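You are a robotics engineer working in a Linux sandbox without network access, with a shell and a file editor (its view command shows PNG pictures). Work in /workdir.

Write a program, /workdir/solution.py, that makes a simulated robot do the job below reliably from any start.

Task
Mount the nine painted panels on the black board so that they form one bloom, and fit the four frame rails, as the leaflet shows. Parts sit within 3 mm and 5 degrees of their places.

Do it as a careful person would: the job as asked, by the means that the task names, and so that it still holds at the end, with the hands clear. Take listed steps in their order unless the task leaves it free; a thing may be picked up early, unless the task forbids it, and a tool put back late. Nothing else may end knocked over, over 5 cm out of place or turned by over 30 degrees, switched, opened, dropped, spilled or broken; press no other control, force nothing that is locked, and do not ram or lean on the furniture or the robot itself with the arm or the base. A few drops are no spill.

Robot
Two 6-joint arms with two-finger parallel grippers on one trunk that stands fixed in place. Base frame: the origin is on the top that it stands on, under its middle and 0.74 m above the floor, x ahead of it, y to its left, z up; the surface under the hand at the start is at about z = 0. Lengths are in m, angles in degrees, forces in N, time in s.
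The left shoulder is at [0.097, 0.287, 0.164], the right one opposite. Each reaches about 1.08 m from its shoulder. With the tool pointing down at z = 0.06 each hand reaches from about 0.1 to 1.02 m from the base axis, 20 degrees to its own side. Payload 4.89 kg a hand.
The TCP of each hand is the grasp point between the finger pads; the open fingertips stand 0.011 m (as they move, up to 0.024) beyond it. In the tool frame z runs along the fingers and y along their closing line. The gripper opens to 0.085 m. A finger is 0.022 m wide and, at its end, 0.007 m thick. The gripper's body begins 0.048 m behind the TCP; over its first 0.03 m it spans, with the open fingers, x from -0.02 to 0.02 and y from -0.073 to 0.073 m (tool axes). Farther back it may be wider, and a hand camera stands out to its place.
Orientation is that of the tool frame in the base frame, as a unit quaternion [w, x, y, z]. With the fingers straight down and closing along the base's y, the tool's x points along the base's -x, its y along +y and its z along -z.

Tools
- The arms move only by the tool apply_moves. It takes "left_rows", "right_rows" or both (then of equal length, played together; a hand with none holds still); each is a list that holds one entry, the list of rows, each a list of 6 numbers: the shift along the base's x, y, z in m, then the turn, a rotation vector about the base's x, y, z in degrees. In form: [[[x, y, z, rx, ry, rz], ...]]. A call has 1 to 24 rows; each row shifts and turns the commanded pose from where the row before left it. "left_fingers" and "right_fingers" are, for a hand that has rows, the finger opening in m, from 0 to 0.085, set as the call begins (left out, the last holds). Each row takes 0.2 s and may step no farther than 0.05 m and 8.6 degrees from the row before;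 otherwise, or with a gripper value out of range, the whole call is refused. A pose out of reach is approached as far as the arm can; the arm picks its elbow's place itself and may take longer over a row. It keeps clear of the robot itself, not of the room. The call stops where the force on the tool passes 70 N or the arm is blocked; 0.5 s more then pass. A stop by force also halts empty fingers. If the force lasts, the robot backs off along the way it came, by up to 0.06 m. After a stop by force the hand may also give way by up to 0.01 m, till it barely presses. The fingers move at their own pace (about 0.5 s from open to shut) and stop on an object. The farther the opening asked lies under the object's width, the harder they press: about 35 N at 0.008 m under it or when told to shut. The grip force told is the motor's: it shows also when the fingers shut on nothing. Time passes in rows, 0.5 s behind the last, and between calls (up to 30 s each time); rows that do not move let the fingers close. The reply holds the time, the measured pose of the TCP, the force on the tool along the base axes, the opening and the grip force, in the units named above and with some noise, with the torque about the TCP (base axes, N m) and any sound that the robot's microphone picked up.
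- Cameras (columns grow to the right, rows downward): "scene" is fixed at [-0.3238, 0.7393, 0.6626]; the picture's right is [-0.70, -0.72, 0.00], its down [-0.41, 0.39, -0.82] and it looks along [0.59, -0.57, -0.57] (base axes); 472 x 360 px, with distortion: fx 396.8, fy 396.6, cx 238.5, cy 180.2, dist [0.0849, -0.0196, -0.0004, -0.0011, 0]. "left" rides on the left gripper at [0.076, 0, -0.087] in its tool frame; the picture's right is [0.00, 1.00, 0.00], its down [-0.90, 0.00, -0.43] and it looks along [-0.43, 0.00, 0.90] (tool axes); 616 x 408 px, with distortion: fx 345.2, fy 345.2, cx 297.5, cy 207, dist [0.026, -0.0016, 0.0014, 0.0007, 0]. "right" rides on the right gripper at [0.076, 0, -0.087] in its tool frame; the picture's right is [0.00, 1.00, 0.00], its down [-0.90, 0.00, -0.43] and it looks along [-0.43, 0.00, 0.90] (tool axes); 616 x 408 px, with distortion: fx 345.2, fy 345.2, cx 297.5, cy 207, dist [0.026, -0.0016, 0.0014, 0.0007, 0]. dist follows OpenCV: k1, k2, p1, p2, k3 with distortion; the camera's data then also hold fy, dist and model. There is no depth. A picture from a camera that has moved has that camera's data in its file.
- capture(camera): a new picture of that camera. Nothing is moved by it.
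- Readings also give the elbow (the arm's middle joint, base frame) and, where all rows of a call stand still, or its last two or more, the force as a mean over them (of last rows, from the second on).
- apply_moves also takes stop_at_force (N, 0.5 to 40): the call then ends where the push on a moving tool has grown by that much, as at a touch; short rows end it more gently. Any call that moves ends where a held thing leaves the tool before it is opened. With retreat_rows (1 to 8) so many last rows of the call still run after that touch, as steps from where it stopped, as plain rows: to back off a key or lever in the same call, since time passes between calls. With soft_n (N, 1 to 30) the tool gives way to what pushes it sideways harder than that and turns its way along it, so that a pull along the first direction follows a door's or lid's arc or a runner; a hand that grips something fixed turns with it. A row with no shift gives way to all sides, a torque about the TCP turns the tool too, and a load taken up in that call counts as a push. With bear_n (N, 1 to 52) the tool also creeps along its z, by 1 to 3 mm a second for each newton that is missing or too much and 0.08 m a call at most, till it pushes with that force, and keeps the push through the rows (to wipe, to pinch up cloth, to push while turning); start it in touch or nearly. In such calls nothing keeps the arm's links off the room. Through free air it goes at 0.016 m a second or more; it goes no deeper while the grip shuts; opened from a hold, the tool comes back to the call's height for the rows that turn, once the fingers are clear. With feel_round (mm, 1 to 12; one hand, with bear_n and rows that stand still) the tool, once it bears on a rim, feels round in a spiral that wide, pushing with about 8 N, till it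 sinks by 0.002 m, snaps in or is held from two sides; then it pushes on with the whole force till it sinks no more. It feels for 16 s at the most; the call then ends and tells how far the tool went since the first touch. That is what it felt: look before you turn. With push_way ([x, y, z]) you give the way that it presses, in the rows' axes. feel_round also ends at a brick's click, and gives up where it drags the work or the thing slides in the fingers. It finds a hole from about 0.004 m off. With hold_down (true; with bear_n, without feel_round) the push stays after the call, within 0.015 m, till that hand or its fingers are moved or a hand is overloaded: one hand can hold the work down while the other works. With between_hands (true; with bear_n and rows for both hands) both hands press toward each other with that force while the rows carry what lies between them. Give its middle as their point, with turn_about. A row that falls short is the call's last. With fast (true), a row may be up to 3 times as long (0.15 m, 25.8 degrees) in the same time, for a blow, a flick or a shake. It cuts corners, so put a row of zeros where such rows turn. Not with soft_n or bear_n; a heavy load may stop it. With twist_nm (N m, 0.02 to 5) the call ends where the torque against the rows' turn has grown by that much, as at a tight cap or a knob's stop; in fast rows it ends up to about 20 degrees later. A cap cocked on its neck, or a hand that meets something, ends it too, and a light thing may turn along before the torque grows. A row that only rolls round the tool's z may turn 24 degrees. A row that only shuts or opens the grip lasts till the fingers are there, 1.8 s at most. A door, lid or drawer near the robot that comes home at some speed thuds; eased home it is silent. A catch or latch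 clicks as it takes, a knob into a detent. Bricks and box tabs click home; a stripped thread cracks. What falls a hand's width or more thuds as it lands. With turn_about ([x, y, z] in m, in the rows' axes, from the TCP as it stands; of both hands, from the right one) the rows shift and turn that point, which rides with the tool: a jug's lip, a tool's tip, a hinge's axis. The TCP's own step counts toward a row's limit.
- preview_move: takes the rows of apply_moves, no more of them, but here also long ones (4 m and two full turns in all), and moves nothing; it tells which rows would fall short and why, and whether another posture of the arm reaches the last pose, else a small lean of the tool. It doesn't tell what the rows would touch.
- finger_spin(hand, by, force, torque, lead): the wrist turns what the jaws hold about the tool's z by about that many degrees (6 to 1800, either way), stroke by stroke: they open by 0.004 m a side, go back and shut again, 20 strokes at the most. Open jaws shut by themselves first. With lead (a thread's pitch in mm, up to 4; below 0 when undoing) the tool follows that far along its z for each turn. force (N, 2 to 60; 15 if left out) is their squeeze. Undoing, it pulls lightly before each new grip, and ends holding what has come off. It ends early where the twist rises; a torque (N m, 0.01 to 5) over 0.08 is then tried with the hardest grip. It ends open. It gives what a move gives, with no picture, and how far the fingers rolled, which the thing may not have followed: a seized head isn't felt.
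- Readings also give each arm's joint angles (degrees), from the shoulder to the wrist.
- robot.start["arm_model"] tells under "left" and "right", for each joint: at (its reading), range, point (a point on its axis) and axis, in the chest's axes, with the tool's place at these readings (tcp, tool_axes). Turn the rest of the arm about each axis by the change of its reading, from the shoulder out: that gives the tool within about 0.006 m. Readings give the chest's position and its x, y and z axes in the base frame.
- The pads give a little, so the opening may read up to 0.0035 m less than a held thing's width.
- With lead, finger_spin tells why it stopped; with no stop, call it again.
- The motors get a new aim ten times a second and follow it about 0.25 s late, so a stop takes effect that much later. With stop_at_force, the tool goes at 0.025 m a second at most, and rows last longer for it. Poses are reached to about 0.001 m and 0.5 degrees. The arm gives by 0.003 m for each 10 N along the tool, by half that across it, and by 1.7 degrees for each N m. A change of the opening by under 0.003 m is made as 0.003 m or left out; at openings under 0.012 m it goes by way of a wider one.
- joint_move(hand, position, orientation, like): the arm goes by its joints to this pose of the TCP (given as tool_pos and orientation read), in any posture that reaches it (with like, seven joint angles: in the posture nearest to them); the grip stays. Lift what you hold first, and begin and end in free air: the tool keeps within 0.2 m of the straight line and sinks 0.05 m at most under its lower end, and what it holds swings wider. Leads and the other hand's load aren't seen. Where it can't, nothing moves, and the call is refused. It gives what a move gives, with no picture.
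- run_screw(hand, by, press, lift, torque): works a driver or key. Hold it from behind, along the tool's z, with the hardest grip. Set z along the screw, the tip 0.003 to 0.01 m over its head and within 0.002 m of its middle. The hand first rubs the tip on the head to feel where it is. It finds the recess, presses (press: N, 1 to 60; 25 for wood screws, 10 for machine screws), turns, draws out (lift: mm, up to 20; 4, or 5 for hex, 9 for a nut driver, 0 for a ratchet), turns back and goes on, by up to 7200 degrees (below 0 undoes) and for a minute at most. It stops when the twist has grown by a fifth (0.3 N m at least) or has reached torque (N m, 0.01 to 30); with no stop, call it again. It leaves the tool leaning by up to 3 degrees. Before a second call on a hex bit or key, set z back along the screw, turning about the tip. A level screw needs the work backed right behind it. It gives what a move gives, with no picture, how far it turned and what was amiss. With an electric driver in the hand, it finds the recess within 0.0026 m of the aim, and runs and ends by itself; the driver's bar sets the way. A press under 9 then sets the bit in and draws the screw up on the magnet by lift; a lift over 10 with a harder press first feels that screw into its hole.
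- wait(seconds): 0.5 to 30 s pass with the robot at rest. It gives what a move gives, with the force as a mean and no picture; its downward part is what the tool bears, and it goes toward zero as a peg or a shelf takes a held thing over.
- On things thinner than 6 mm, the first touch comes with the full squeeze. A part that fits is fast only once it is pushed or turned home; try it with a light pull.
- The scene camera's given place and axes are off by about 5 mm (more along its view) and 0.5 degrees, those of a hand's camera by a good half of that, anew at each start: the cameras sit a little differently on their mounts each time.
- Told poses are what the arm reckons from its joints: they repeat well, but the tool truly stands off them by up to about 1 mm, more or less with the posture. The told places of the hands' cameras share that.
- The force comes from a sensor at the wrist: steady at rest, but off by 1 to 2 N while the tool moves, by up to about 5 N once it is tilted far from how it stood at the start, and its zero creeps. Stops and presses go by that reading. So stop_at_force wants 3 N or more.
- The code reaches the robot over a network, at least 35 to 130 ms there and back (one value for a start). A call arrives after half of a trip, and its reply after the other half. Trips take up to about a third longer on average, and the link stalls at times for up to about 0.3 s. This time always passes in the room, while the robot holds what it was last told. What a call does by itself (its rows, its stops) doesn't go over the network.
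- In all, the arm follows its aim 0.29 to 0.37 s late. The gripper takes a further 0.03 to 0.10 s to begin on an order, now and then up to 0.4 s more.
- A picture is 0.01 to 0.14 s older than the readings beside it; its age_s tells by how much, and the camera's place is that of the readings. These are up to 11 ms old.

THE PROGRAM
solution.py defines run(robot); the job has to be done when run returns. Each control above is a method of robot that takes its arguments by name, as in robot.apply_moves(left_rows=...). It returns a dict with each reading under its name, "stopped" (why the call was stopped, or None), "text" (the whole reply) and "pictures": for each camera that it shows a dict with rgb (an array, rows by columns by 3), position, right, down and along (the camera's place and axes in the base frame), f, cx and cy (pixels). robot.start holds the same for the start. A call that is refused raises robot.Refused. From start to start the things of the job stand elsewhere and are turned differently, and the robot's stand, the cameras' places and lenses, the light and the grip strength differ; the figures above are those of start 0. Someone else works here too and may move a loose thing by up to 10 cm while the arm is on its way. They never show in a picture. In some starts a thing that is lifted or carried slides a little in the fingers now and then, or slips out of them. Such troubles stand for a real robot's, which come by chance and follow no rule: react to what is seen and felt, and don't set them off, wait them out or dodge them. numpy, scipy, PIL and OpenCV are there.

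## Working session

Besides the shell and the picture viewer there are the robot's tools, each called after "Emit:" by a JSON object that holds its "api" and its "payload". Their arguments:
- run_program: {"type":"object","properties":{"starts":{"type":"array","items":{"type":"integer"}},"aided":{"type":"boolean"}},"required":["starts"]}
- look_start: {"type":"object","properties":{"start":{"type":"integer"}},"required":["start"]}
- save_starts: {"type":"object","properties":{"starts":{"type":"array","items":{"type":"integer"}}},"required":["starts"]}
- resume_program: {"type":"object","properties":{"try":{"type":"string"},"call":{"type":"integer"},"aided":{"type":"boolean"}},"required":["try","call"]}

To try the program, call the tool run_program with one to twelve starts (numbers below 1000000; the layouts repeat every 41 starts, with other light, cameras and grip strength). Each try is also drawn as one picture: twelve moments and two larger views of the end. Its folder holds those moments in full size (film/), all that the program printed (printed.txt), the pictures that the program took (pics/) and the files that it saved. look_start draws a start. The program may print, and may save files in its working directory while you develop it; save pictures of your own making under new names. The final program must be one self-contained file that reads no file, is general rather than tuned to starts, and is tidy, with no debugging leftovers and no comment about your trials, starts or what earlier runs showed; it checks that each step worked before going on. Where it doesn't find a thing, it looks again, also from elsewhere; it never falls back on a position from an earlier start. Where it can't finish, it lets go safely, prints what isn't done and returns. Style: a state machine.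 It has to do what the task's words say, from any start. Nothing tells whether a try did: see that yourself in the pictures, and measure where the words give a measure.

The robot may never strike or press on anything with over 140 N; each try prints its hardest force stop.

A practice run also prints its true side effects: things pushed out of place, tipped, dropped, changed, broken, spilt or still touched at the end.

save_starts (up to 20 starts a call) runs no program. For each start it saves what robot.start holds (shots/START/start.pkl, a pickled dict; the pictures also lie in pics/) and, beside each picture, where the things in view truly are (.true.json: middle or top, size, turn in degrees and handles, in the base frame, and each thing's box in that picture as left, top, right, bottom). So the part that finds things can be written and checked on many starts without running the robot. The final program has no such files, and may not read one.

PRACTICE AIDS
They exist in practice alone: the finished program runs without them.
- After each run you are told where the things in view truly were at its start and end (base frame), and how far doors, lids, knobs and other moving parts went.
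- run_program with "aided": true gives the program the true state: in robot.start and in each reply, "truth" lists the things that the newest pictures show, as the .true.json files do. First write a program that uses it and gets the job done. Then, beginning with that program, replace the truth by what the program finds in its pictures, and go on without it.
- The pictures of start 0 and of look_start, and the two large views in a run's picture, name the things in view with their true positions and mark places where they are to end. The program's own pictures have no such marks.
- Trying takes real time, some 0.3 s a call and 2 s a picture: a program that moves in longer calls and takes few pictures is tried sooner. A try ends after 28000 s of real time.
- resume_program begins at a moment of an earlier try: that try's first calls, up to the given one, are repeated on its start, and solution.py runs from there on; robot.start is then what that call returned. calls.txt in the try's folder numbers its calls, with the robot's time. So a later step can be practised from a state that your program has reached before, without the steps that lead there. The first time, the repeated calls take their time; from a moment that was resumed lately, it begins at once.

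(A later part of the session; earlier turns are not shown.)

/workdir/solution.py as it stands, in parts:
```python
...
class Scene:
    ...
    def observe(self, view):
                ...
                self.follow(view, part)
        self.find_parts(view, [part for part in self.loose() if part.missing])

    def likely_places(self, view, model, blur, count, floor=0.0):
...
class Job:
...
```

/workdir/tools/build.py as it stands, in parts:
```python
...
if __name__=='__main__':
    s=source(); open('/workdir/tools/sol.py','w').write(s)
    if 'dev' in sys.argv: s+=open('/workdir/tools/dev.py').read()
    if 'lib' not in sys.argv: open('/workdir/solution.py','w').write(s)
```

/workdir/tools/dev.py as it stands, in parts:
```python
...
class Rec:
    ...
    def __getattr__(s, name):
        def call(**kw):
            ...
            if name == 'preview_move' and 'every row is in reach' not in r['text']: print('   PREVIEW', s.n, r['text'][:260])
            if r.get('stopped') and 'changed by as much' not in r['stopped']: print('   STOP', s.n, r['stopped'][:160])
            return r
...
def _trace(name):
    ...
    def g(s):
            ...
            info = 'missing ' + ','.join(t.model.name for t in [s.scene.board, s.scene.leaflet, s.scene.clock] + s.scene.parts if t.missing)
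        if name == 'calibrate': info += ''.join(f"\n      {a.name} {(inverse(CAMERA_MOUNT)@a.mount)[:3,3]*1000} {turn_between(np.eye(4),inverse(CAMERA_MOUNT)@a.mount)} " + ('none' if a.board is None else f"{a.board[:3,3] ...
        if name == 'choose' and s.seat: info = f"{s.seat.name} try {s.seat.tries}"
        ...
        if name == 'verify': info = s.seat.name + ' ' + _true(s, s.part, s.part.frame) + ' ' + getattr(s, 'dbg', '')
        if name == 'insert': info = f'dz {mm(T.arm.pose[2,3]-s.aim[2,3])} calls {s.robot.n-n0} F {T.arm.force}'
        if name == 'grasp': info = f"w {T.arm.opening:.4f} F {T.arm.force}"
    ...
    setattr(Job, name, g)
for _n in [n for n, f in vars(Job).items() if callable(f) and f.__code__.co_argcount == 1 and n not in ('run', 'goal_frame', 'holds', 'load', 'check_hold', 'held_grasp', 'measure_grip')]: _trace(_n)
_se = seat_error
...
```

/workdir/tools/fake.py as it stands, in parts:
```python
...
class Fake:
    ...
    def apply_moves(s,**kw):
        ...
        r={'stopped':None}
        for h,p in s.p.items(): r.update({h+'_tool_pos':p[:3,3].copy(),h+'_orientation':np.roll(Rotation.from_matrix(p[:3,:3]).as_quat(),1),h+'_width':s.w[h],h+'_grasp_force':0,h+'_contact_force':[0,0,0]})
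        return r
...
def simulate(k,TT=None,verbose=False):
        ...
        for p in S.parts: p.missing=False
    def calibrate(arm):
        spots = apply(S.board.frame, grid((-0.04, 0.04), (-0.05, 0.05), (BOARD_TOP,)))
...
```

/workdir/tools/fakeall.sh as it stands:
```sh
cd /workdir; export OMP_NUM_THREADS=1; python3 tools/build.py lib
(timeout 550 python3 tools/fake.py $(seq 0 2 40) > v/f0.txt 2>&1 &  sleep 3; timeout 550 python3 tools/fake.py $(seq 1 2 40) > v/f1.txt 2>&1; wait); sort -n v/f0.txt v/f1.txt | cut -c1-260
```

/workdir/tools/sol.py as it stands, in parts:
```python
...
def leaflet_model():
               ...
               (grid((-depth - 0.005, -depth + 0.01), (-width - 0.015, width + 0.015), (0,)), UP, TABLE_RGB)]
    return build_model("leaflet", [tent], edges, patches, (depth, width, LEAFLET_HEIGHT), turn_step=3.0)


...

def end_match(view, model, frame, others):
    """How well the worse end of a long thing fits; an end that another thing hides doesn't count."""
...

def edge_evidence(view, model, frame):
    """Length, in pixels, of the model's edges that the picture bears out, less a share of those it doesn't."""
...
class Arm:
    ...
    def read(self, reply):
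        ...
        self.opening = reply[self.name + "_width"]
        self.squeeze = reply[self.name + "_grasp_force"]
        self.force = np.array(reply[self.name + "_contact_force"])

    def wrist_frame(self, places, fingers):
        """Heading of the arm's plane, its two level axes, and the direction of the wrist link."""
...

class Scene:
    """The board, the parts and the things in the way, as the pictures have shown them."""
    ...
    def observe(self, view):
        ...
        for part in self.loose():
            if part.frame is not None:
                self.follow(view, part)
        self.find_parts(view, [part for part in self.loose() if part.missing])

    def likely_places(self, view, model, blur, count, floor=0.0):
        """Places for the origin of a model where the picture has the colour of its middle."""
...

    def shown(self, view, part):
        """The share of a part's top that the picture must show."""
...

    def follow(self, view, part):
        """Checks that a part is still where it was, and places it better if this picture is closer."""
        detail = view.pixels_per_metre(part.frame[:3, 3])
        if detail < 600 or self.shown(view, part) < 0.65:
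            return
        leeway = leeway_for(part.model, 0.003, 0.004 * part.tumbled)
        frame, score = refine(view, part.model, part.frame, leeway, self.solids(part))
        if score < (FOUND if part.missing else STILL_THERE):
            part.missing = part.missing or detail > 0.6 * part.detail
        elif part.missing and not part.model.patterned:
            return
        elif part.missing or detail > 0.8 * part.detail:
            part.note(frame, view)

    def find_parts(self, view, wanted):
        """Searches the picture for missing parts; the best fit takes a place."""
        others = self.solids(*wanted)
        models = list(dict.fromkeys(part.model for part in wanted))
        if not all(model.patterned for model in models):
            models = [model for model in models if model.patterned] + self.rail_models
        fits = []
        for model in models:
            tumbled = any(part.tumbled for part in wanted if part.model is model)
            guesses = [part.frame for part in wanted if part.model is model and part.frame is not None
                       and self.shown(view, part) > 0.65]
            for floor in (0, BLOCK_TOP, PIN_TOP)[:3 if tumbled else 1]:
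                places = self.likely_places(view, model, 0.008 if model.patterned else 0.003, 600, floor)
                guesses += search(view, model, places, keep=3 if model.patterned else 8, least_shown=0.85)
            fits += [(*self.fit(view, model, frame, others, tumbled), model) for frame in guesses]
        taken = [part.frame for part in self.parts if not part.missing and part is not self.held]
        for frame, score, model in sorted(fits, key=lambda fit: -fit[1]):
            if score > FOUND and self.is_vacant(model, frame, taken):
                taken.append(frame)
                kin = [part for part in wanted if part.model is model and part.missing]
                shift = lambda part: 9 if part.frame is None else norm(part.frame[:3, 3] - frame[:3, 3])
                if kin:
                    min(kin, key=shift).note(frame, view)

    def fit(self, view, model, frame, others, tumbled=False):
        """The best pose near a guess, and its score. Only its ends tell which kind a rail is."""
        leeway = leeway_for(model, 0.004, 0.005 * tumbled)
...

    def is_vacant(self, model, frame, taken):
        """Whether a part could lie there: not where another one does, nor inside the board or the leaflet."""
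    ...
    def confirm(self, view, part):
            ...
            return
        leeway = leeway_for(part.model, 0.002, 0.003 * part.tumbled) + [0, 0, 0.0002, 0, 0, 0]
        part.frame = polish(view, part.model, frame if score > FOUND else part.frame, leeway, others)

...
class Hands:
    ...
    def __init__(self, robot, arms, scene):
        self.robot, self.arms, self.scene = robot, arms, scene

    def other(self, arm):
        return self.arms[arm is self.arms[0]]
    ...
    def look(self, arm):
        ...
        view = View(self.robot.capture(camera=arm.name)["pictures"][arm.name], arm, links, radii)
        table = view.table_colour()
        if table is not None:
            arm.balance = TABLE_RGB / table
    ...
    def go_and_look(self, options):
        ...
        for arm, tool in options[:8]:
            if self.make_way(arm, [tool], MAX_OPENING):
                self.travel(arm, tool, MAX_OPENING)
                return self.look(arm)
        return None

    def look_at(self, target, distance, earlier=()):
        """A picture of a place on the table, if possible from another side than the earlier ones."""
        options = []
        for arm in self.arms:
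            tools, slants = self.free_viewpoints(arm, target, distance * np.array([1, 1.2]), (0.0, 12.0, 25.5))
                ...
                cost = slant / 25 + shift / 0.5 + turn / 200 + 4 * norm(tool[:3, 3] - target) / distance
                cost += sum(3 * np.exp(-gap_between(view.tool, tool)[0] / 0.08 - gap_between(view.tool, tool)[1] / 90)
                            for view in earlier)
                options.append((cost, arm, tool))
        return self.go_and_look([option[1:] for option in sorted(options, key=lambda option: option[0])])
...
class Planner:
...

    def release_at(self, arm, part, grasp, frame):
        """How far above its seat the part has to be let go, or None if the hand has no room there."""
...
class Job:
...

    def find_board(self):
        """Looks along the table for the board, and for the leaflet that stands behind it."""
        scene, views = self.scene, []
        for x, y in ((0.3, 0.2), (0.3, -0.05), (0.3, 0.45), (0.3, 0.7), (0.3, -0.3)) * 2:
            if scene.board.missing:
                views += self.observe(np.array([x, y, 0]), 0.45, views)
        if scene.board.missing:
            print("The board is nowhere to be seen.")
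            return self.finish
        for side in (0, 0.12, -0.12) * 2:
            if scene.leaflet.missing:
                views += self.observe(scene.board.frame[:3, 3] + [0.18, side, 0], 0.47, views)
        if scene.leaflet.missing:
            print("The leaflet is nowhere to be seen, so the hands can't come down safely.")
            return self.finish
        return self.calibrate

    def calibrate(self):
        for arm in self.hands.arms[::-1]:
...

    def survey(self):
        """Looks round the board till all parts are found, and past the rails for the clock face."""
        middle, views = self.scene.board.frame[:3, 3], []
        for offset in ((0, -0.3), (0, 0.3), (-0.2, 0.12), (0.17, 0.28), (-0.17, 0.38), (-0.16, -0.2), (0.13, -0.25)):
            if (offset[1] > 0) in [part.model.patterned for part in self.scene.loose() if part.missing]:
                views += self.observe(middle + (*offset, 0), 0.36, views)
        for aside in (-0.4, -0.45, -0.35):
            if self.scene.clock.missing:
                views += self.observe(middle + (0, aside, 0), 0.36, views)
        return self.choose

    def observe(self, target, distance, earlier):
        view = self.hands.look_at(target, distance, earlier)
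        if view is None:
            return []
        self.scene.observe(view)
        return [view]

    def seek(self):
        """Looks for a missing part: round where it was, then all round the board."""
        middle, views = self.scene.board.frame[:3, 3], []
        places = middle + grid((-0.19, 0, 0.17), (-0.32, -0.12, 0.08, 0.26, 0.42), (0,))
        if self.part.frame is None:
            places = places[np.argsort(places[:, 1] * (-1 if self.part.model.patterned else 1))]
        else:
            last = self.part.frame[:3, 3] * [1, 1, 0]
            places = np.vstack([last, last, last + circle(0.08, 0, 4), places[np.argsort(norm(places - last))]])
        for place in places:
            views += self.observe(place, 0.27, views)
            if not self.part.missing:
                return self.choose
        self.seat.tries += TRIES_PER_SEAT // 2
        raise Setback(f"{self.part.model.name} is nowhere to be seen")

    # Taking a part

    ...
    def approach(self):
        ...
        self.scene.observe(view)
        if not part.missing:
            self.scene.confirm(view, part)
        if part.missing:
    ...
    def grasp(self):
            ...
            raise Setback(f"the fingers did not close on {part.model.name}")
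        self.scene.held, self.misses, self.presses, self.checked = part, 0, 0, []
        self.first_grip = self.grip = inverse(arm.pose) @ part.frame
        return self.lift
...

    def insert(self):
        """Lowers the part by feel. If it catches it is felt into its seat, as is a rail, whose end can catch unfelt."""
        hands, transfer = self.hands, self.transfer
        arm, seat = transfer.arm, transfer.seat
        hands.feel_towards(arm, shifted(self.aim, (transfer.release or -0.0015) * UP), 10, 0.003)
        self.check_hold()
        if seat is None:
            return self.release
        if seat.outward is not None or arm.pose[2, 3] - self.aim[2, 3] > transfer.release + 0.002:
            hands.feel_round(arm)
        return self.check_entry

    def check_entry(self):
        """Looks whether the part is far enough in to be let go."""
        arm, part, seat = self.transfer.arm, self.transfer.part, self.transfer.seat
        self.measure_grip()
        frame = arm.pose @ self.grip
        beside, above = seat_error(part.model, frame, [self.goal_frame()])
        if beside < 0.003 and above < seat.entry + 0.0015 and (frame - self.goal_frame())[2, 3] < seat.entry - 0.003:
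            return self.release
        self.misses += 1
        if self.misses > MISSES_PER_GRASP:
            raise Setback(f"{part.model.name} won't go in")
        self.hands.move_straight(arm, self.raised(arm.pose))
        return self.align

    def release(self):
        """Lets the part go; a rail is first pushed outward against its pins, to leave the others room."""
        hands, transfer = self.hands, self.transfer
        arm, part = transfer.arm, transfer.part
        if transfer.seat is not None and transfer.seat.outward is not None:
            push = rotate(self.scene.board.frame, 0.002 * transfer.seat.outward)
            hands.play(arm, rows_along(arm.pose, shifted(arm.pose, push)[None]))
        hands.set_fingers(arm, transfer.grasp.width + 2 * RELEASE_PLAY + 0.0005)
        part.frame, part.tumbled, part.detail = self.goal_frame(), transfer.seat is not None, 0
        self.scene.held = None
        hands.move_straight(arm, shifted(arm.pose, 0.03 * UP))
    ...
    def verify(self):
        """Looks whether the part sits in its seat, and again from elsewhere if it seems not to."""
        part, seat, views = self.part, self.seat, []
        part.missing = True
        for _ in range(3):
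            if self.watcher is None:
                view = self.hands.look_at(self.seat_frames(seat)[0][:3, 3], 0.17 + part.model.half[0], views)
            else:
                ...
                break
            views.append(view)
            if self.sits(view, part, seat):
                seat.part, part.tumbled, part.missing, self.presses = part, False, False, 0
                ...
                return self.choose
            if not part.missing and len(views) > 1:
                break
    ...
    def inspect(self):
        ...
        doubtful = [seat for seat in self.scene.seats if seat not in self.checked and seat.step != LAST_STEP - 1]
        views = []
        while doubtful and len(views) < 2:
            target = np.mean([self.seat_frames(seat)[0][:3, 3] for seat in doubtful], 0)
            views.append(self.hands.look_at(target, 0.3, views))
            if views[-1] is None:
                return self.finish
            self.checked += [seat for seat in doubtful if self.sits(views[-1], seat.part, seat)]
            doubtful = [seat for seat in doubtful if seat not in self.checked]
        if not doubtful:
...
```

View /workdir/v/a.png

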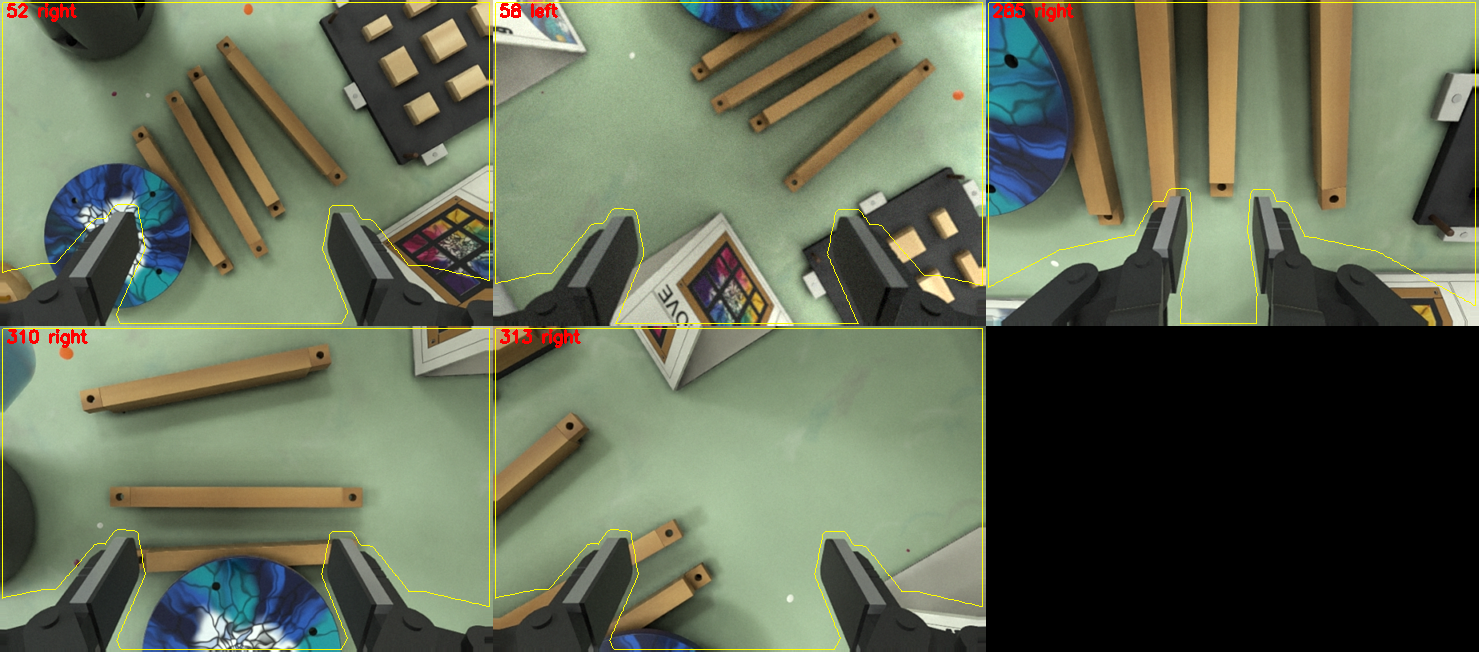

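```bash
cd /workdir; python3 - <<'EOF'
import pickle
st,log=pickle.load(open('/workdir/runs/018_start4/log.pkl','rb'))
for i in range(412,416): 
    n,kw,e=log[i]; print(i+1,n,e.get('left_tool_pos'),e.get('left_orientation'),e.get('left_joint angles'),e['text'][-200:].split('\n')[-1])
EOF
cat > /tmp/e.py <<'EOF'
import sys; sys.path.insert(0,'/workdir/tools')
from ed import *
block('c_','def end_match(','def edge_evidence','''def with_ends(view, model, frame, score, others, telling=min):
    """The score of a long thing's fit, as far as its ends bear it out; an end that is hidden doesn't count."""
    chosen, axis = unhidden(view, model, frame, others)[1], model.half[:2].argmax()
    scores = []
    for side in (-1, 1):
        at_end = side * model.edge_points[:, axis] > model.half[axis] - 1.3 * RAIL_LAP
        end = chosen[at_end[chosen]]
        if len(end) > at_end.sum() / 4:
            in_picture = view.sees(apply(frame, model.edge_points[end])).mean() > 0.9
            scores.append(in_picture * edge_match(view, model, frame[None], 0.0008, end)[0])
    return min(score, (score + telling(scores, default=0.0) + 0.1) / 2)


def laid_flat(view, model, frame):
    """The pose flat on the table that looks most like this one in the picture."""
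    eye, top = view.frame[:3, 3], apply(frame, model.half * UP)[0]
    x, y, _ = eye + (top - eye) * (eye[2] - 2 * model.half[2]) / (eye[2] - top[2])
    return flat_pose(x, y, model.half[2], yaw_of(frame))


''')
block('e_','    def likely_places','    def shown','''    def likely_places(self, view, model, blur, count, floor=0.0, explained=()):
        """Places for the origin of a model where the picture has the colour of its middle."""
        middle = norm(model.skin_points[:, :2]) < 0.014
        height = model.skin_points[middle, 2].mean()
        rest = 0 if model is self.board.model else model.half[2]
        tops, eye = TABLE_PLACES + (floor + rest + height) * UP, view.frame[:3, 3]
        if floor > 0:
            tops = tops[(np.abs(tops - self.board.frame[:3, 3])[:, :2] < BOARD_HALF + 0.02).all(1)]
        tops = tops[(norm(tops - eye) < 0.65) & view.sees(tops, self.leaflet.solids())]
        for solid in explained:
            tops = tops[~solid.hides(eye + (tops - eye) * eye[2] / (eye[2] - tops[:, 2:]), eye, 0.001)]
        if not len(tops):
            return tops
        seen = sample(view.layer("colour", blur * view.pixels_per_metre(tops.mean(0))), view.project(tops))
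        difference = norm((seen - model.skin_colours[-1, middle].mean(0)) * [0.4, 1, 1])
        return tops[np.argsort(difference)[:count]] - height * UP

    def find_fixture(self, view, thing, places, turns=None):
        others = self.solids(thing)
        fits = [refine(view, thing.model, frame, leeway_for(thing.model, 0.005), others)
                for frame in search(view, thing.model, places, turns)]
        if thing is self.leaflet:
            fits = [(frame, with_ends(view, thing.model, frame, score, others, max)) for frame, score in fits]
        frame, score = max(fits, key=lambda fit: fit[1], default=(None, 0))
        if score > FOUND:
            thing.note(frame, view)

''')
block('e_','    def follow(self','    def is_vacant','''    def follow(self, view, part):
        """Checks that a part is still where it was, and places it better if this picture is closer."""
        detail = view.pixels_per_metre(part.frame[:3, 3])
        if detail < 600 or self.shown(view, part) < 0.65:
            return
        leeway = leeway_for(part.model, 0.003, 0.004 * is_raised(part.model, part.frame))
        frame, score = refine(view, part.model, part.frame, leeway, self.solids(part))
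        if score < STILL_THERE:
            part.missing = detail > 0.6 * part.detail
        elif detail > 0.8 * part.detail:
            part.note(frame, view)

    def find_parts(self, view, wanted):
        """Searches the picture for missing parts; the best fit takes a place."""
        others = self.solids(*wanted)
        models = list(dict.fromkeys(part.model for part in wanted))
        if not all(model.patterned for model in models):
            models = [model for model in models if model.patterned] + self.rail_models
        known = [part for part in self.parts if not part.missing and part is not self.held]
        rails = [solid for part in known if not part.model.patterned for solid in part.solids()]
        fits = []
        for model in models:
            tumbled = any(part.tumbled for part in wanted if part.model is model)
            guesses = [part.frame for part in wanted if part.model is model and part.frame is not None
                       and self.shown(view, part) > 0.65]
            for floor in (0, BLOCK_TOP, PIN_TOP)[:3 if tumbled else 1]:
                if model.patterned:
                    guesses += search(view, model, self.likely_places(view, model, 0.008, 600, floor), None, 3, 0.85)
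                else:
                    places = self.likely_places(view, model, 0.003, 600, floor, rails if floor == 0 else ())
                    guesses += search(view, model, places, None, 8, 0.85)
            fits += [(*self.fit(view, model, frame, others, tumbled), model) for frame in guesses]
        taken = [part.frame for part in known]
        for frame, score, model in sorted(fits, key=lambda fit: -fit[1]):
            if score > FOUND and self.is_vacant(model, frame, taken):
                taken.append(frame)
                kin = [part for part in wanted if part.model is model and part.missing]
                shift = lambda part: 9 if part.frame is None else norm(part.frame[:3, 3] - frame[:3, 3])
                if kin:
                    min(kin, key=shift).note(frame, view)

    def fit(self, view, model, frame, others, tumbled=False):
        """The best pose near a guess, and its score. A tumbled part is taken to lie flat if it can."""
        leeway = leeway_for(model, 0.004, 0.005 * tumbled)
        if model.patterned:
            frame, score = refine(view, model, frame, leeway, others, least_shown=0.85, tries=100 + 100 * tumbled)
        else:
            frame, _ = refine(view, model, frame, leeway, others, blurs=(0.003, 0.0016))
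            frame, score = refine(view, model, slide_along(view, model, frame, others, 0.85), leeway / 2, others, 0.85)
            score = with_ends(view, model, frame, score, others)
        if tumbled and score > 0.45:
            flat = laid_flat(view, model, frame)
            if all(solid.distance(apply(flat, model.edge_points)).min() > -0.002 for solid in others):
                flat, flat_score = self.fit(view, model, flat, others)
                if flat_score > score - 0.04:
                    return flat, flat_score
        return frame, score

    def fit_in_seat(self, view, part, seat_frame):
        """The pose and score of a part that ought to be in its seat; another pose has to fit clearly better."""
        model, others = part.model, self.solids(part)
        frame, score = refine(view, model, seat_frame, leeway_for(model, 0.001, 0.0004), others)
        if not model.patterned:
            score = with_ends(view, model, frame, score, others)
        loose, loose_score = self.fit(view, model, seat_frame, others, tumbled=True)
        if loose_score > score + 0.03:
            return polish(view, model, loose, leeway_for(model, 0.002, 0.002), others), loose_score
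        return polish(view, model, frame, leeway_for(model, 0.001, 0.0005), others), score

''')
sub('e_','''            if part.frame is not None:
                self.follow(view, part)''','''            if not part.missing:
                self.follow(view, part)''',
'''        leeway = leeway_for(part.model, 0.002, 0.003 * part.tumbled) + [0, 0, 0.0002, 0, 0, 0]
        part.frame = polish(view, part.model, frame if score > FOUND else part.frame, leeway, others)''',
'''        frame = frame if score > FOUND else part.frame
        leeway = leeway_for(part.model, 0.002, 0.003 * is_raised(part.model, frame)) + [0, 0, 0.0002, 0, 0, 0]
        part.frame = polish(view, part.model, frame, leeway, others)''',
'''class Scene:''','''def is_raised(model, frame):
    return frame[2, 3] > model.half[2] + 0.001 or tilt_of(frame) > 0.5


class Scene:''')
sub('d_','''        self.force = np.array(reply[self.name + "_contact_force"])
''','''        self.force = np.array(reply[self.name + "_contact_force"])
        self.torque = np.array(reply[self.name + "_ft_torque"])
''','''        self.squeeze = reply[self.name + "_grasp_force"]
''','')
sub('tools/fake.py',"h+'_grasp_force':0,","h+'_ft_torque':[0,0,0],")
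sub('f_','''            if self.make_way(arm, [tool], MAX_OPENING):
                self.travel(arm, tool, MAX_OPENING)
                return self.look(arm)
''','''            if self.make_way(arm, [tool], MAX_OPENING):
                legs = self.route(arm, arm.pose, tool, self.other(arm).pose, MAX_OPENING)
                if legs and self.in_reach(arm, legs):
                    self.follow(arm, legs, MAX_OPENING)
                    return self.look(arm)
''',
'''    def look_at(self, target, distance, earlier=()):
        """A picture of a place on the table, if possible from another side than the earlier ones."""
        options = []
''','''    def look_at(self, target, distance):
        """A picture of a place on the table, if possible from elsewhere than the last ones."""
        options, earlier = [], np.array(self.viewed[-40:]).reshape(-1, 4, 4)
''',
'''                cost += sum(3 * np.exp(-gap_between(view.tool, tool)[0] / 0.08 - gap_between(view.tool, tool)[1] / 90)
                            for view in earlier)
''','''                if len(earlier):
                    shifts, turns = gap_between(earlier, tool)
                    cost += 3 * np.exp(-shifts / 0.08 - turns / 90).sum()
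''',
'''        self.robot, self.arms, self.scene = robot, arms, scene
''','''        self.robot, self.arms, self.scene = robot, arms, scene
        self.viewed = []                # the tool poses of the pictures since a part was last taken
''',
'''        table = view.table_colour()
''','''        self.viewed.append(arm.pose)
        table = view.table_colour()
''')
block('h_','    def find_board','    def calibrate','''    def find_board(self):
        """Looks along the table for the board, and for the leaflet that stands behind it."""
        scene = self.scene
        for x, y in ((0.3, 0.2), (0.3, -0.05), (0.3, 0.45), (0.3, 0.7), (0.3, -0.3)) * 2:
            if scene.board.missing:
                self.observe(np.array([x, y, 0]), 0.45)
        if scene.board.missing:
            print("The board is nowhere to be seen.")
            return self.finish
        for side in (0, 0.12, -0.12) * 4:
            if scene.leaflet.missing:
                self.observe(scene.board.frame[:3, 3] + [0.18, side, 0], 0.47)
        if scene.leaflet.missing:
            print("The leaflet is nowhere to be seen, so the hands can't come down safely.")
            return self.finish
        return self.calibrate

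''')
block('h_','    def survey','    # Taking a part','''    def survey(self):
        """Looks past the rails for the clock face, and round the board till all parts are found."""
        middle = self.scene.board.frame[:3, 3]
        for aside in (-0.37, -0.44, -0.37, -0.44):
            if self.scene.clock.missing:
                self.observe(middle + (0, aside, 0), 0.36)
        for offset in ((0, -0.3), (0, 0.3), (-0.2, 0.12), (0.17, 0.28), (-0.17, 0.38), (-0.16, -0.2), (0.13, -0.25)):
            if (offset[1] > 0) in [part.model.patterned for part in self.scene.loose() if part.missing]:
                self.observe(middle + (*offset, 0), 0.36)
        return self.choose

    def observe(self, target, distance):
        view = self.hands.look_at(target, distance)
        if view is not None:
            self.scene.observe(view)

    def seek(self):
        """Looks for a missing part: round where it was, then all round the board."""
        part, middle = self.part, self.scene.board.frame[:3, 3]
        places = middle + grid((0, -0.19, 0.17), (-0.38, -0.24, -0.08, 0.08, 0.26, 0.42), (0,))
        if part.frame is None:
            places = places[np.argsort(places[:, 1] * (-1 if part.model.patterned else 1), kind="stable")]
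        else:
            last = part.frame[:3, 3] * [1, 1, 0]
            places = np.vstack([last, last, last + circle(0.08, 0, 4), places[np.argsort(norm(places - last))]])
        for place in places:
            self.observe(place, 0.25 + part.model.half[0])
            if not part.missing:
                return self.choose
        self.seat.tries += 3
        raise Setback(f"{part.model.name} is nowhere to be seen")

''')
block('h_','    def insert(self)','    def release','''    def insert(self):
        """Lowers the part by feel. A rail that catches with one end swings in the fingers, and twists the hand."""
        arm, release = self.transfer.arm, self.transfer.release
        torque = arm.torque
        self.hands.feel_towards(arm, shifted(self.aim, (release or -0.0015) * UP), 10, 0.003)
        self.check_hold()
        if self.transfer.seat is None:
            return self.release
        return self.work_in if self.stands_high() or norm(arm.torque - torque) > 0.11 else self.check_entry

    def stands_high(self):
        return self.transfer.arm.pose[2, 3] - self.aim[2, 3] > self.transfer.release + 0.002

    def work_in(self):
        """Feels round with a part that has caught; it may catch again lower down."""
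        for _ in range(3):
            self.hands.feel_round(self.transfer.arm)
            self.check_hold()
            if not self.stands_high():
                break
        return self.check_entry

    def check_entry(self):
        """Looks whether the part is far enough in to be let go."""
        arm, part, seat = self.transfer.arm, self.transfer.part, self.transfer.seat
        self.measure_grip()
        beside, above = seat_error(part.model, arm.pose @ self.grip, [self.goal_frame()])
        if beside < 0.003 and above < seat.entry - 0.0018:
            return self.release
        self.misses += 1
        if self.misses > MISSES_PER_GRASP:
            raise Setback(f"{part.model.name} won't go in")
        self.hands.move_straight(arm, self.raised(arm.pose))
        return self.align

''')
sub('h_','''        part, seat, views = self.part, self.seat, []
        part.missing = True
        for _ in range(3):''','''        part, seat = self.part, self.seat
        part.missing = True
        for count in range(3):''','0.17 + part.model.half[0], views)','0.17 + part.model.half[0])','''            views.append(view)
            if self.sits''','''            if self.sits''','not part.missing and len(views) > 1','not part.missing and count > 0',
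'''        views = []
        while doubtful and len(views) < 2:
            target = np.mean([self.seat_frames(seat)[0][:3, 3] for seat in doubtful], 0)
            views.append(self.hands.look_at(target, 0.3, views))
            if views[-1] is None:
                return self.finish
            self.checked += [seat for seat in doubtful if self.sits(views[-1], seat.part, seat)]
            doubtful = [seat for seat in doubtful if seat not in self.checked]
        if not doubtful:
            return self.finish
''','''        for _ in range(2):
            places = [self.seat_frames(seat)[0][:3, 3] for seat in doubtful]
            view = self.hands.look_at(np.mean(places, 0), 0.3) if places else None
            if view is None:
                return self.finish
            self.checked += [seat for seat in doubtful if self.sits(view, seat.part, seat)]
            doubtful = [seat for seat in doubtful if seat not in self.checked]
        if not doubtful:
            return self.finish
''',
'''        self.scene.held, self.misses, self.presses, self.checked = part, 0, 0, []
''','''        self.scene.held, self.misses, self.presses, self.checked, hands.viewed = part, 0, 0, [], []
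''')
sub('tools/dev.py',"'held_grasp', 'measure_grip')","'held_grasp', 'measure_grip', 'stands_high')","if name == 'insert':","if name in ('insert', 'work_in'):","'changed by as much' not in r['stopped']:","'changed by as much' not in r['stopped'] and 'it sank' not in r['stopped']:",
"""        if name == 'calibrate': info +=""","""        if name == 'find_board' and s.robot.truth and not s.scene.leaflet.missing: info += ' leaflet ' + str([mm(s.scene.leaflet.frame[:2,3] - t['centre'][:2]) for t in s.robot.truth if t['name'] == 'framing leaflet'])
        if name == 'calibrate': info +=""")
EOF
python3 /tmp/e.py; python3 tools/build.py dev
cd tools; cat > x.py <<'EOF'
from replay import *
V=runviews('018_start24',[52,310]); v=V[52]; S=Scene([v.arm]); S.board.frame=flat_pose(.332,-.07,0,0); S.board.missing=False
S.leaflet.frame=flat_pose(.589,-.064,0,3); S.leaflet.missing=False
for i in range(2):
    S.observe(v); print(S.clock.missing,[(p.model.name,p.frame[:3,3]) for p in S.parts if not p.missing])
V=runviews('018_start4',[227,232,257]); 
for k,idx,fr in((227,1,flat_pose(.41,.284,.045,17)),(257,5,flat_pose(.497,.322,.059,100))):
    v=V[k]; S=Scene([v.arm]); S.board.frame=flat_pose(.332,.03,0,0); S.board.missing=False; S.leaflet.frame=flat_pose(.617,.064,0,0); S.leaflet.missing=False; S.clock.missing=False
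    p=S.parts[idx]; p.frame=fr; p.tumbled=True; t=time.time(); S.find_parts(v,[p]); print(p.missing,p.frame[:3,3],tilt_of(p.frame),time.time()-t)
for r in ['018_start4','018_start15','018_start24','018_start37','015_start3','015_start5']:
    V=runviews(r,range(1,60)); A=[t for v in V.values() for t in tthings(v.truth)]
    L=[f for m,f in A if m is LEAF][0]; B=[f for m,f in A if m is BOARD][0]; out=[]
    for k,v in list(V.items())[:9]:
        S=Scene([v.arm]); ahead,aside,_=(TABLE_PLACES-B[:3,3]).T; behind=TABLE_PLACES[(ahead>.2)&(np.abs(aside)<.3)]
        S.find_fixture(v,S.leaflet,behind[::2],np.arange(-30.,31,3))
        if not S.leaflet.missing: out.append((k,((S.leaflet.frame-L)[:2,3]*1000).round()))
    print(r,out)
EOF
python3 x.py
```

```text
413 apply_moves [0.1265, -0.1166, 0.1587] [-0.111, 0.843, 0.49, 0.192] [76.3, 21.5, 0.0, 90.8, 93.2, 107.3, -40.4] chest axes: [[1.0, 0.0, 0.0], [0.0, 1.0, 0.0], [0.0, 0.0, 1.0]]
414 wait [0.1266, -0.1166, 0.1587] [-0.111, 0.843, 0.49, 0.192] [76.3, 21.5, 0.0, 90.8, 93.2, 107.3, -40.4] chest axes: [[1.0, 0.0, 0.0], [0.0, 1.0, 0.0], [0.0, 0.0, 1.0]]
415 capture None None None taken
416 apply_moves [0.447, -0.2719, 0.1591] [-0.047, 0.941, 0.275, 0.191] [57.9, 45.8, 0.0, 55.9, 102.5, 112.7, -89.7] chest axes: [[1.0, -0.0001, 0.0], [0.0001, 1.0, 0.0], [0.0, 0.0, 1.0]]
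False [('short rail', array([ 0.307, -0.354,  0.011])), ('long rail', array([ 0.331, -0.395,  0.011])), ('long rail', array([ 0.303, -0.287,  0.011]))]
False [('short rail', array([ 0.307, -0.354,  0.011])), ('short rail', array([ 0.338, -0.45 ,  0.011])), ('long rail', array([ 0.331, -0.395,  0.011])), ('long rail', array([ 0.303, -0.287,  0.011]))]
False [0.41  0.284 0.009] 8.537736462515939e-07 1.019665002822876
False [0.526 0.342 0.009] 8.537736462515939e-07 0.7359483242034912
018_start4 []
018_start15 [(8, array([1., 4.]))]
018_start24 [(8, array([ -7., 142.]))]
018_start37 [(8, array([ 99., 276.]))]
015_start3 [(8, array([ 1., -7.]))]
015_start5 [(8, array([-0.,  2.]))]
```

```bash
cd /workdir/tools; cat > x.py <<'EOF'
from t import *
ims=[]
for r,k in [('018_start24',8),('018_start37',8),('018_start4',5),('015_start3',8)]:
    V=runviews(r,range(1,60)); A=[t for v in V.values() for t in tthings(v.truth)]
    L=[f for m,f in A if m is LEAF][0]; B=[f for m,f in A if m is BOARD][0]; v=V[k]
    ahead,aside,_=(TABLE_PLACES-B[:3,3]).T; behind=TABLE_PLACES[(ahead>.2)&(np.abs(aside)<.3)]
    F=[refine(v,LEAF,g,leeway_for(LEAF,.005)) for g in search(v,LEAF,behind[::2],np.arange(-30.,31,3))]
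    for f,s in F:
        ch=unhidden(v,LEAF,f,[]); print(r,((f-L)[:2,3]*1000).round(),round(s,2),round(with_ends(v,LEAF,f,s,[],max),2),np.round(np.ravel(colour_match(v,LEAF,f[None],.0008,ch[0])),2),edge_match(v,LEAF,f[None],.0008,ch[1]))
    ims.append(draw(v,[(LEAF,f) for f,s in F[:1]],1.2))
mont(ims,2,1,'/workdir/v/a.png')
EOF
python3 x.py
```

```text
018_start24 [-0.  2.] 0.79 0.74 [0.8 0.8 1. ] [0.769]
018_start24 [ -7. 142.] 0.75 0.74 [0.85 0.85 0.99] [0.557]
018_start24 [ -7. 275.] 0.67 0.64 [0.81 0.81 0.76] [0.417]
018_start37 [-1.  3.] 0.79 0.59 [0.8 0.8 1. ] [0.774]
018_start37 [ 99. 276.] 0.69 0.69 [0.77 0.77 0.71] [0.527]
018_start37 [ -4. 142.] 0.69 0.4 [0.78 0.78 0.96] [0.539]
018_start4 [ 3. 51.] 0.83 0.46 [0.89 0.89 0.61] [0.72]
018_start4 [  2. 129.] 0.77 0.43 [0.84 0.84 0.63] [0.631]
018_start4 [ -1. -12.] 0.72 0.41 [0.9 0.9 0.5] [0.793]
015_start3 [ 1. -7.] 0.9 0.83 [0.91 0.91 0.91] [0.877]
015_start3 [  -2. -139.] 0.76 0.74 [0.83 0.83 0.89] [0.627]
015_start3 [  5. 128.] 0.73 0.42 [0.83 0.83 1.  ] [0.557]
```

View /workdir/v/a.png

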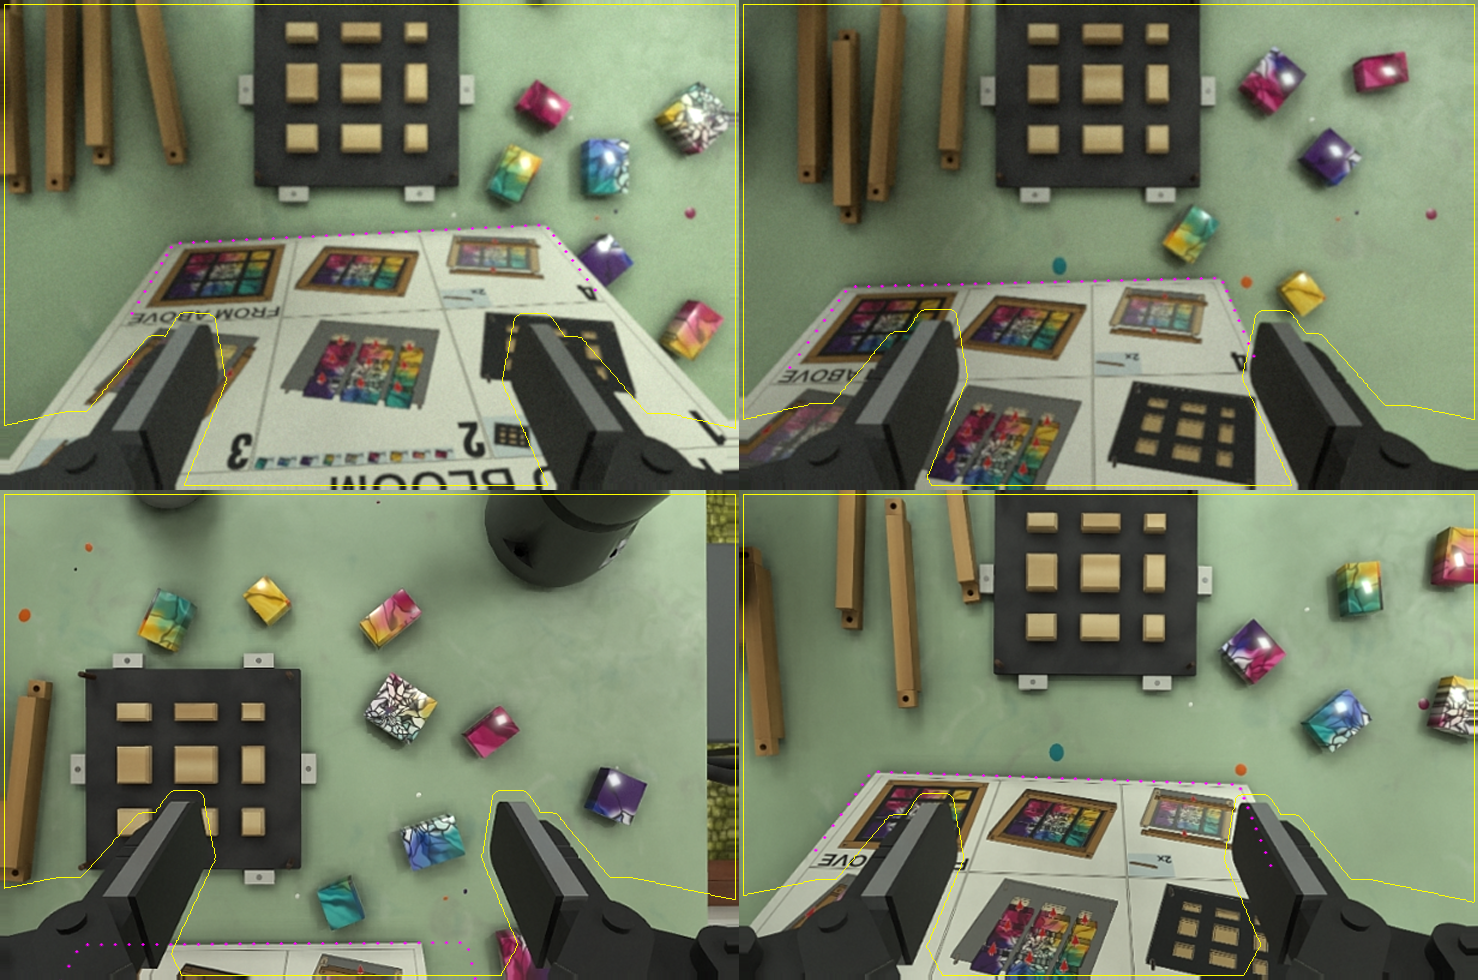

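```bash
cd /workdir; cat > /tmp/e.py <<'EOF'
import sys; sys.path.insert(0,'/workdir/tools')
from ed import *
sub('b_','(depth, width, LEAFLET_HEIGHT), turn_step=3.0)','(depth, width, LEAFLET_HEIGHT),\n                       patterned=True, mottle=0.7, turn_step=3.0)')
EOF
python3 /tmp/e.py; cd tools; cat > x.py <<'EOF'
from t import *
for r in ['018_start4','018_start15','018_start24','018_start37','015_start3','015_start5']:
    V=runviews(r,range(1,60)); A=[t for v in V.values() for t in tthings(v.truth)]
    L=[f for m,f in A if m is LEAF][0]; B=[f for m,f in A if m is BOARD][0]
    ahead,aside,_=(TABLE_PLACES-B[:3,3]).T; behind=TABLE_PLACES[(ahead>.2)&(np.abs(aside)<.3)]
    for k,v in list(V.items())[:9]:
        F=sorted([refine(v,LEAF,g,leeway_for(LEAF,.005)) for g in search(v,LEAF,behind[::2],np.arange(-30.,31,3))],key=lambda x:-x[1])
        if F and F[0][1]>.55: print(r,k,[(((f-L)[:2,3]*1000).round(),round(s,2),v.sees(apply(f,LEAF.edge_points[LEAF.edge_points[:,2]<.02])).mean().round(2)) for f,s in F])
EOF
python3 x.py | sed 's/array//g;s/np.float64//g'
```

```text
018_start4 5 [(([ 3., 51.]), 0.76, (0.72)), (([ 0., -2.]), 0.73, (0.62)), (([  2., 129.]), 0.67, (0.75))]
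018_start4 10 [(([-0., 50.]), 0.57, (0.41)), (([   1., -148.]), 0.57, (0.41)), (([  0., -74.]), 0.57, (0.41))]
018_start4 35 [(([  0., -54.]), 0.56, (0.44)), (([-0., 47.]), 0.55, (0.41)), (([   1., -144.]), 0.55, (0.44))]
018_start15 8 [(([1., 4.]), 0.88, (0.78)), (([ -4., -65.]), 0.72, (0.62)), (([  9., 126.]), 0.65, (1.0))]
018_start24 8 [(([-0.,  2.]), 0.71, (1.0)), (([ -7., 142.]), 0.65, (1.0)), (([ -5., 276.]), 0.55, (0.81))]
018_start24 15 [(([-2., -2.]), 0.57, (0.47)), (([ -4., 146.]), 0.55, (0.44)), (([-3., 71.]), 0.55, (0.44))]
018_start24 18 [(([-2., -4.]), 0.6, (0.59)), (([  1., -74.]), 0.57, (0.56)), (([-14., 131.]), 0.52, (0.44))]
018_start24 22 [(([ -2., 142.]), 0.58, (0.53)), (([  2., -13.]), 0.56, (0.53)), (([-3., 62.]), 0.56, (0.59))]
018_start24 25 [(([  0., -23.]), 0.56, (0.44)), (([-3., 38.]), 0.54, (0.44)), (([   9., -101.]), 0.53, (0.44))]
018_start24 28 [(([ 1., -3.]), 0.88, (0.69)), (([  4., -64.]), 0.88, (0.69)), (([ -9., 123.]), 0.71, (0.56))]
018_start37 8 [(([ 1., -4.]), 0.72, (1.0)), (([ -3., 141.]), 0.58, (1.0)), (([102., 279.]), 0.53, (0.69))]
018_start37 27 [(([2., 3.]), 0.83, (0.72)), (([-1., 75.]), 0.8, (0.69)), (([  1., -68.]), 0.68, (0.69))]
015_start3 8 [(([ 1., -7.]), 0.85, (0.97)), (([ 3., 56.]), 0.68, (1.0)), (([  -2., -140.]), 0.68, (0.97))]
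015_start5 8 [(([-1., -5.]), 0.79, (1.0)), (([ -29., -142.]), 0.71, (0.81)), (([ 27., 133.]), 0.67, (1.0))]
015_start5 12 [(([12., 58.]), 0.65, (0.47)), (([ -5., -29.]), 0.64, (0.47)), (([ 27., 134.]), 0.62, (0.47))]
```

```bash
cd /workdir; cat > /tmp/e.py <<'EOF'
import sys; sys.path.insert(0,'/workdir/tools')
from ed import *
sub('b_','(depth, width, LEAFLET_HEIGHT),\n                       patterned=True, mottle=0.7, turn_step=3.0)','(depth, width, LEAFLET_HEIGHT), turn_step=3.0)')
block('e_','    def find_fixture','    def shown','''    def find_fixture(self, view, thing, places, turns=None):
        """Notes the best fit, if it is good. The leaflet's front edge only places it if a corner shows too."""
        model, others = thing.model, self.solids(thing)
        fits = [refine(view, model, frame, leeway_for(model, 0.005), others)
                for frame in search(view, model, places, turns)]
        frame, score = max(fits, key=lambda fit: fit[1], default=(None, 0))
        if score > FOUND and thing is self.leaflet:
            front = apply(frame, model.edge_points[model.edge_points[:, 2] < 0.001])
            shown = view.sees(front).mean()
            score = score if shown == 1 else with_ends(view, model, frame, score, others, max) * (shown > 0.75)
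        if score > FOUND:
            thing.note(frame, view)

''')
sub('e_','''        self.find_parts(view, [part for part in self.loose() if part.missing])
''','''        wanted = [part for part in self.loose() if part.missing]
        self.find_parts(view, wanted)
        rails = [part for part in wanted if not part.model.patterned]
        if not all(rail.missing for rail in rails):
            self.find_parts(view, [rail for rail in rails if rail.missing])
''')
EOF
python3 /tmp/e.py; python3 tools/build.py dev; cat >> solution.py <<'EOF'
_run=run
def run(robot):
    Job.choose=lambda s: None
    def cal(s):
        for a in s.hands.arms[:0]: pass
        return s.survey
    cal.__name__='calibrate'; Job.calibrate=cal
    _run(robot); _b.print([l for l in _out if 'find_board' in l or 'survey' in l])
EOF
```

```text
(no output)
```

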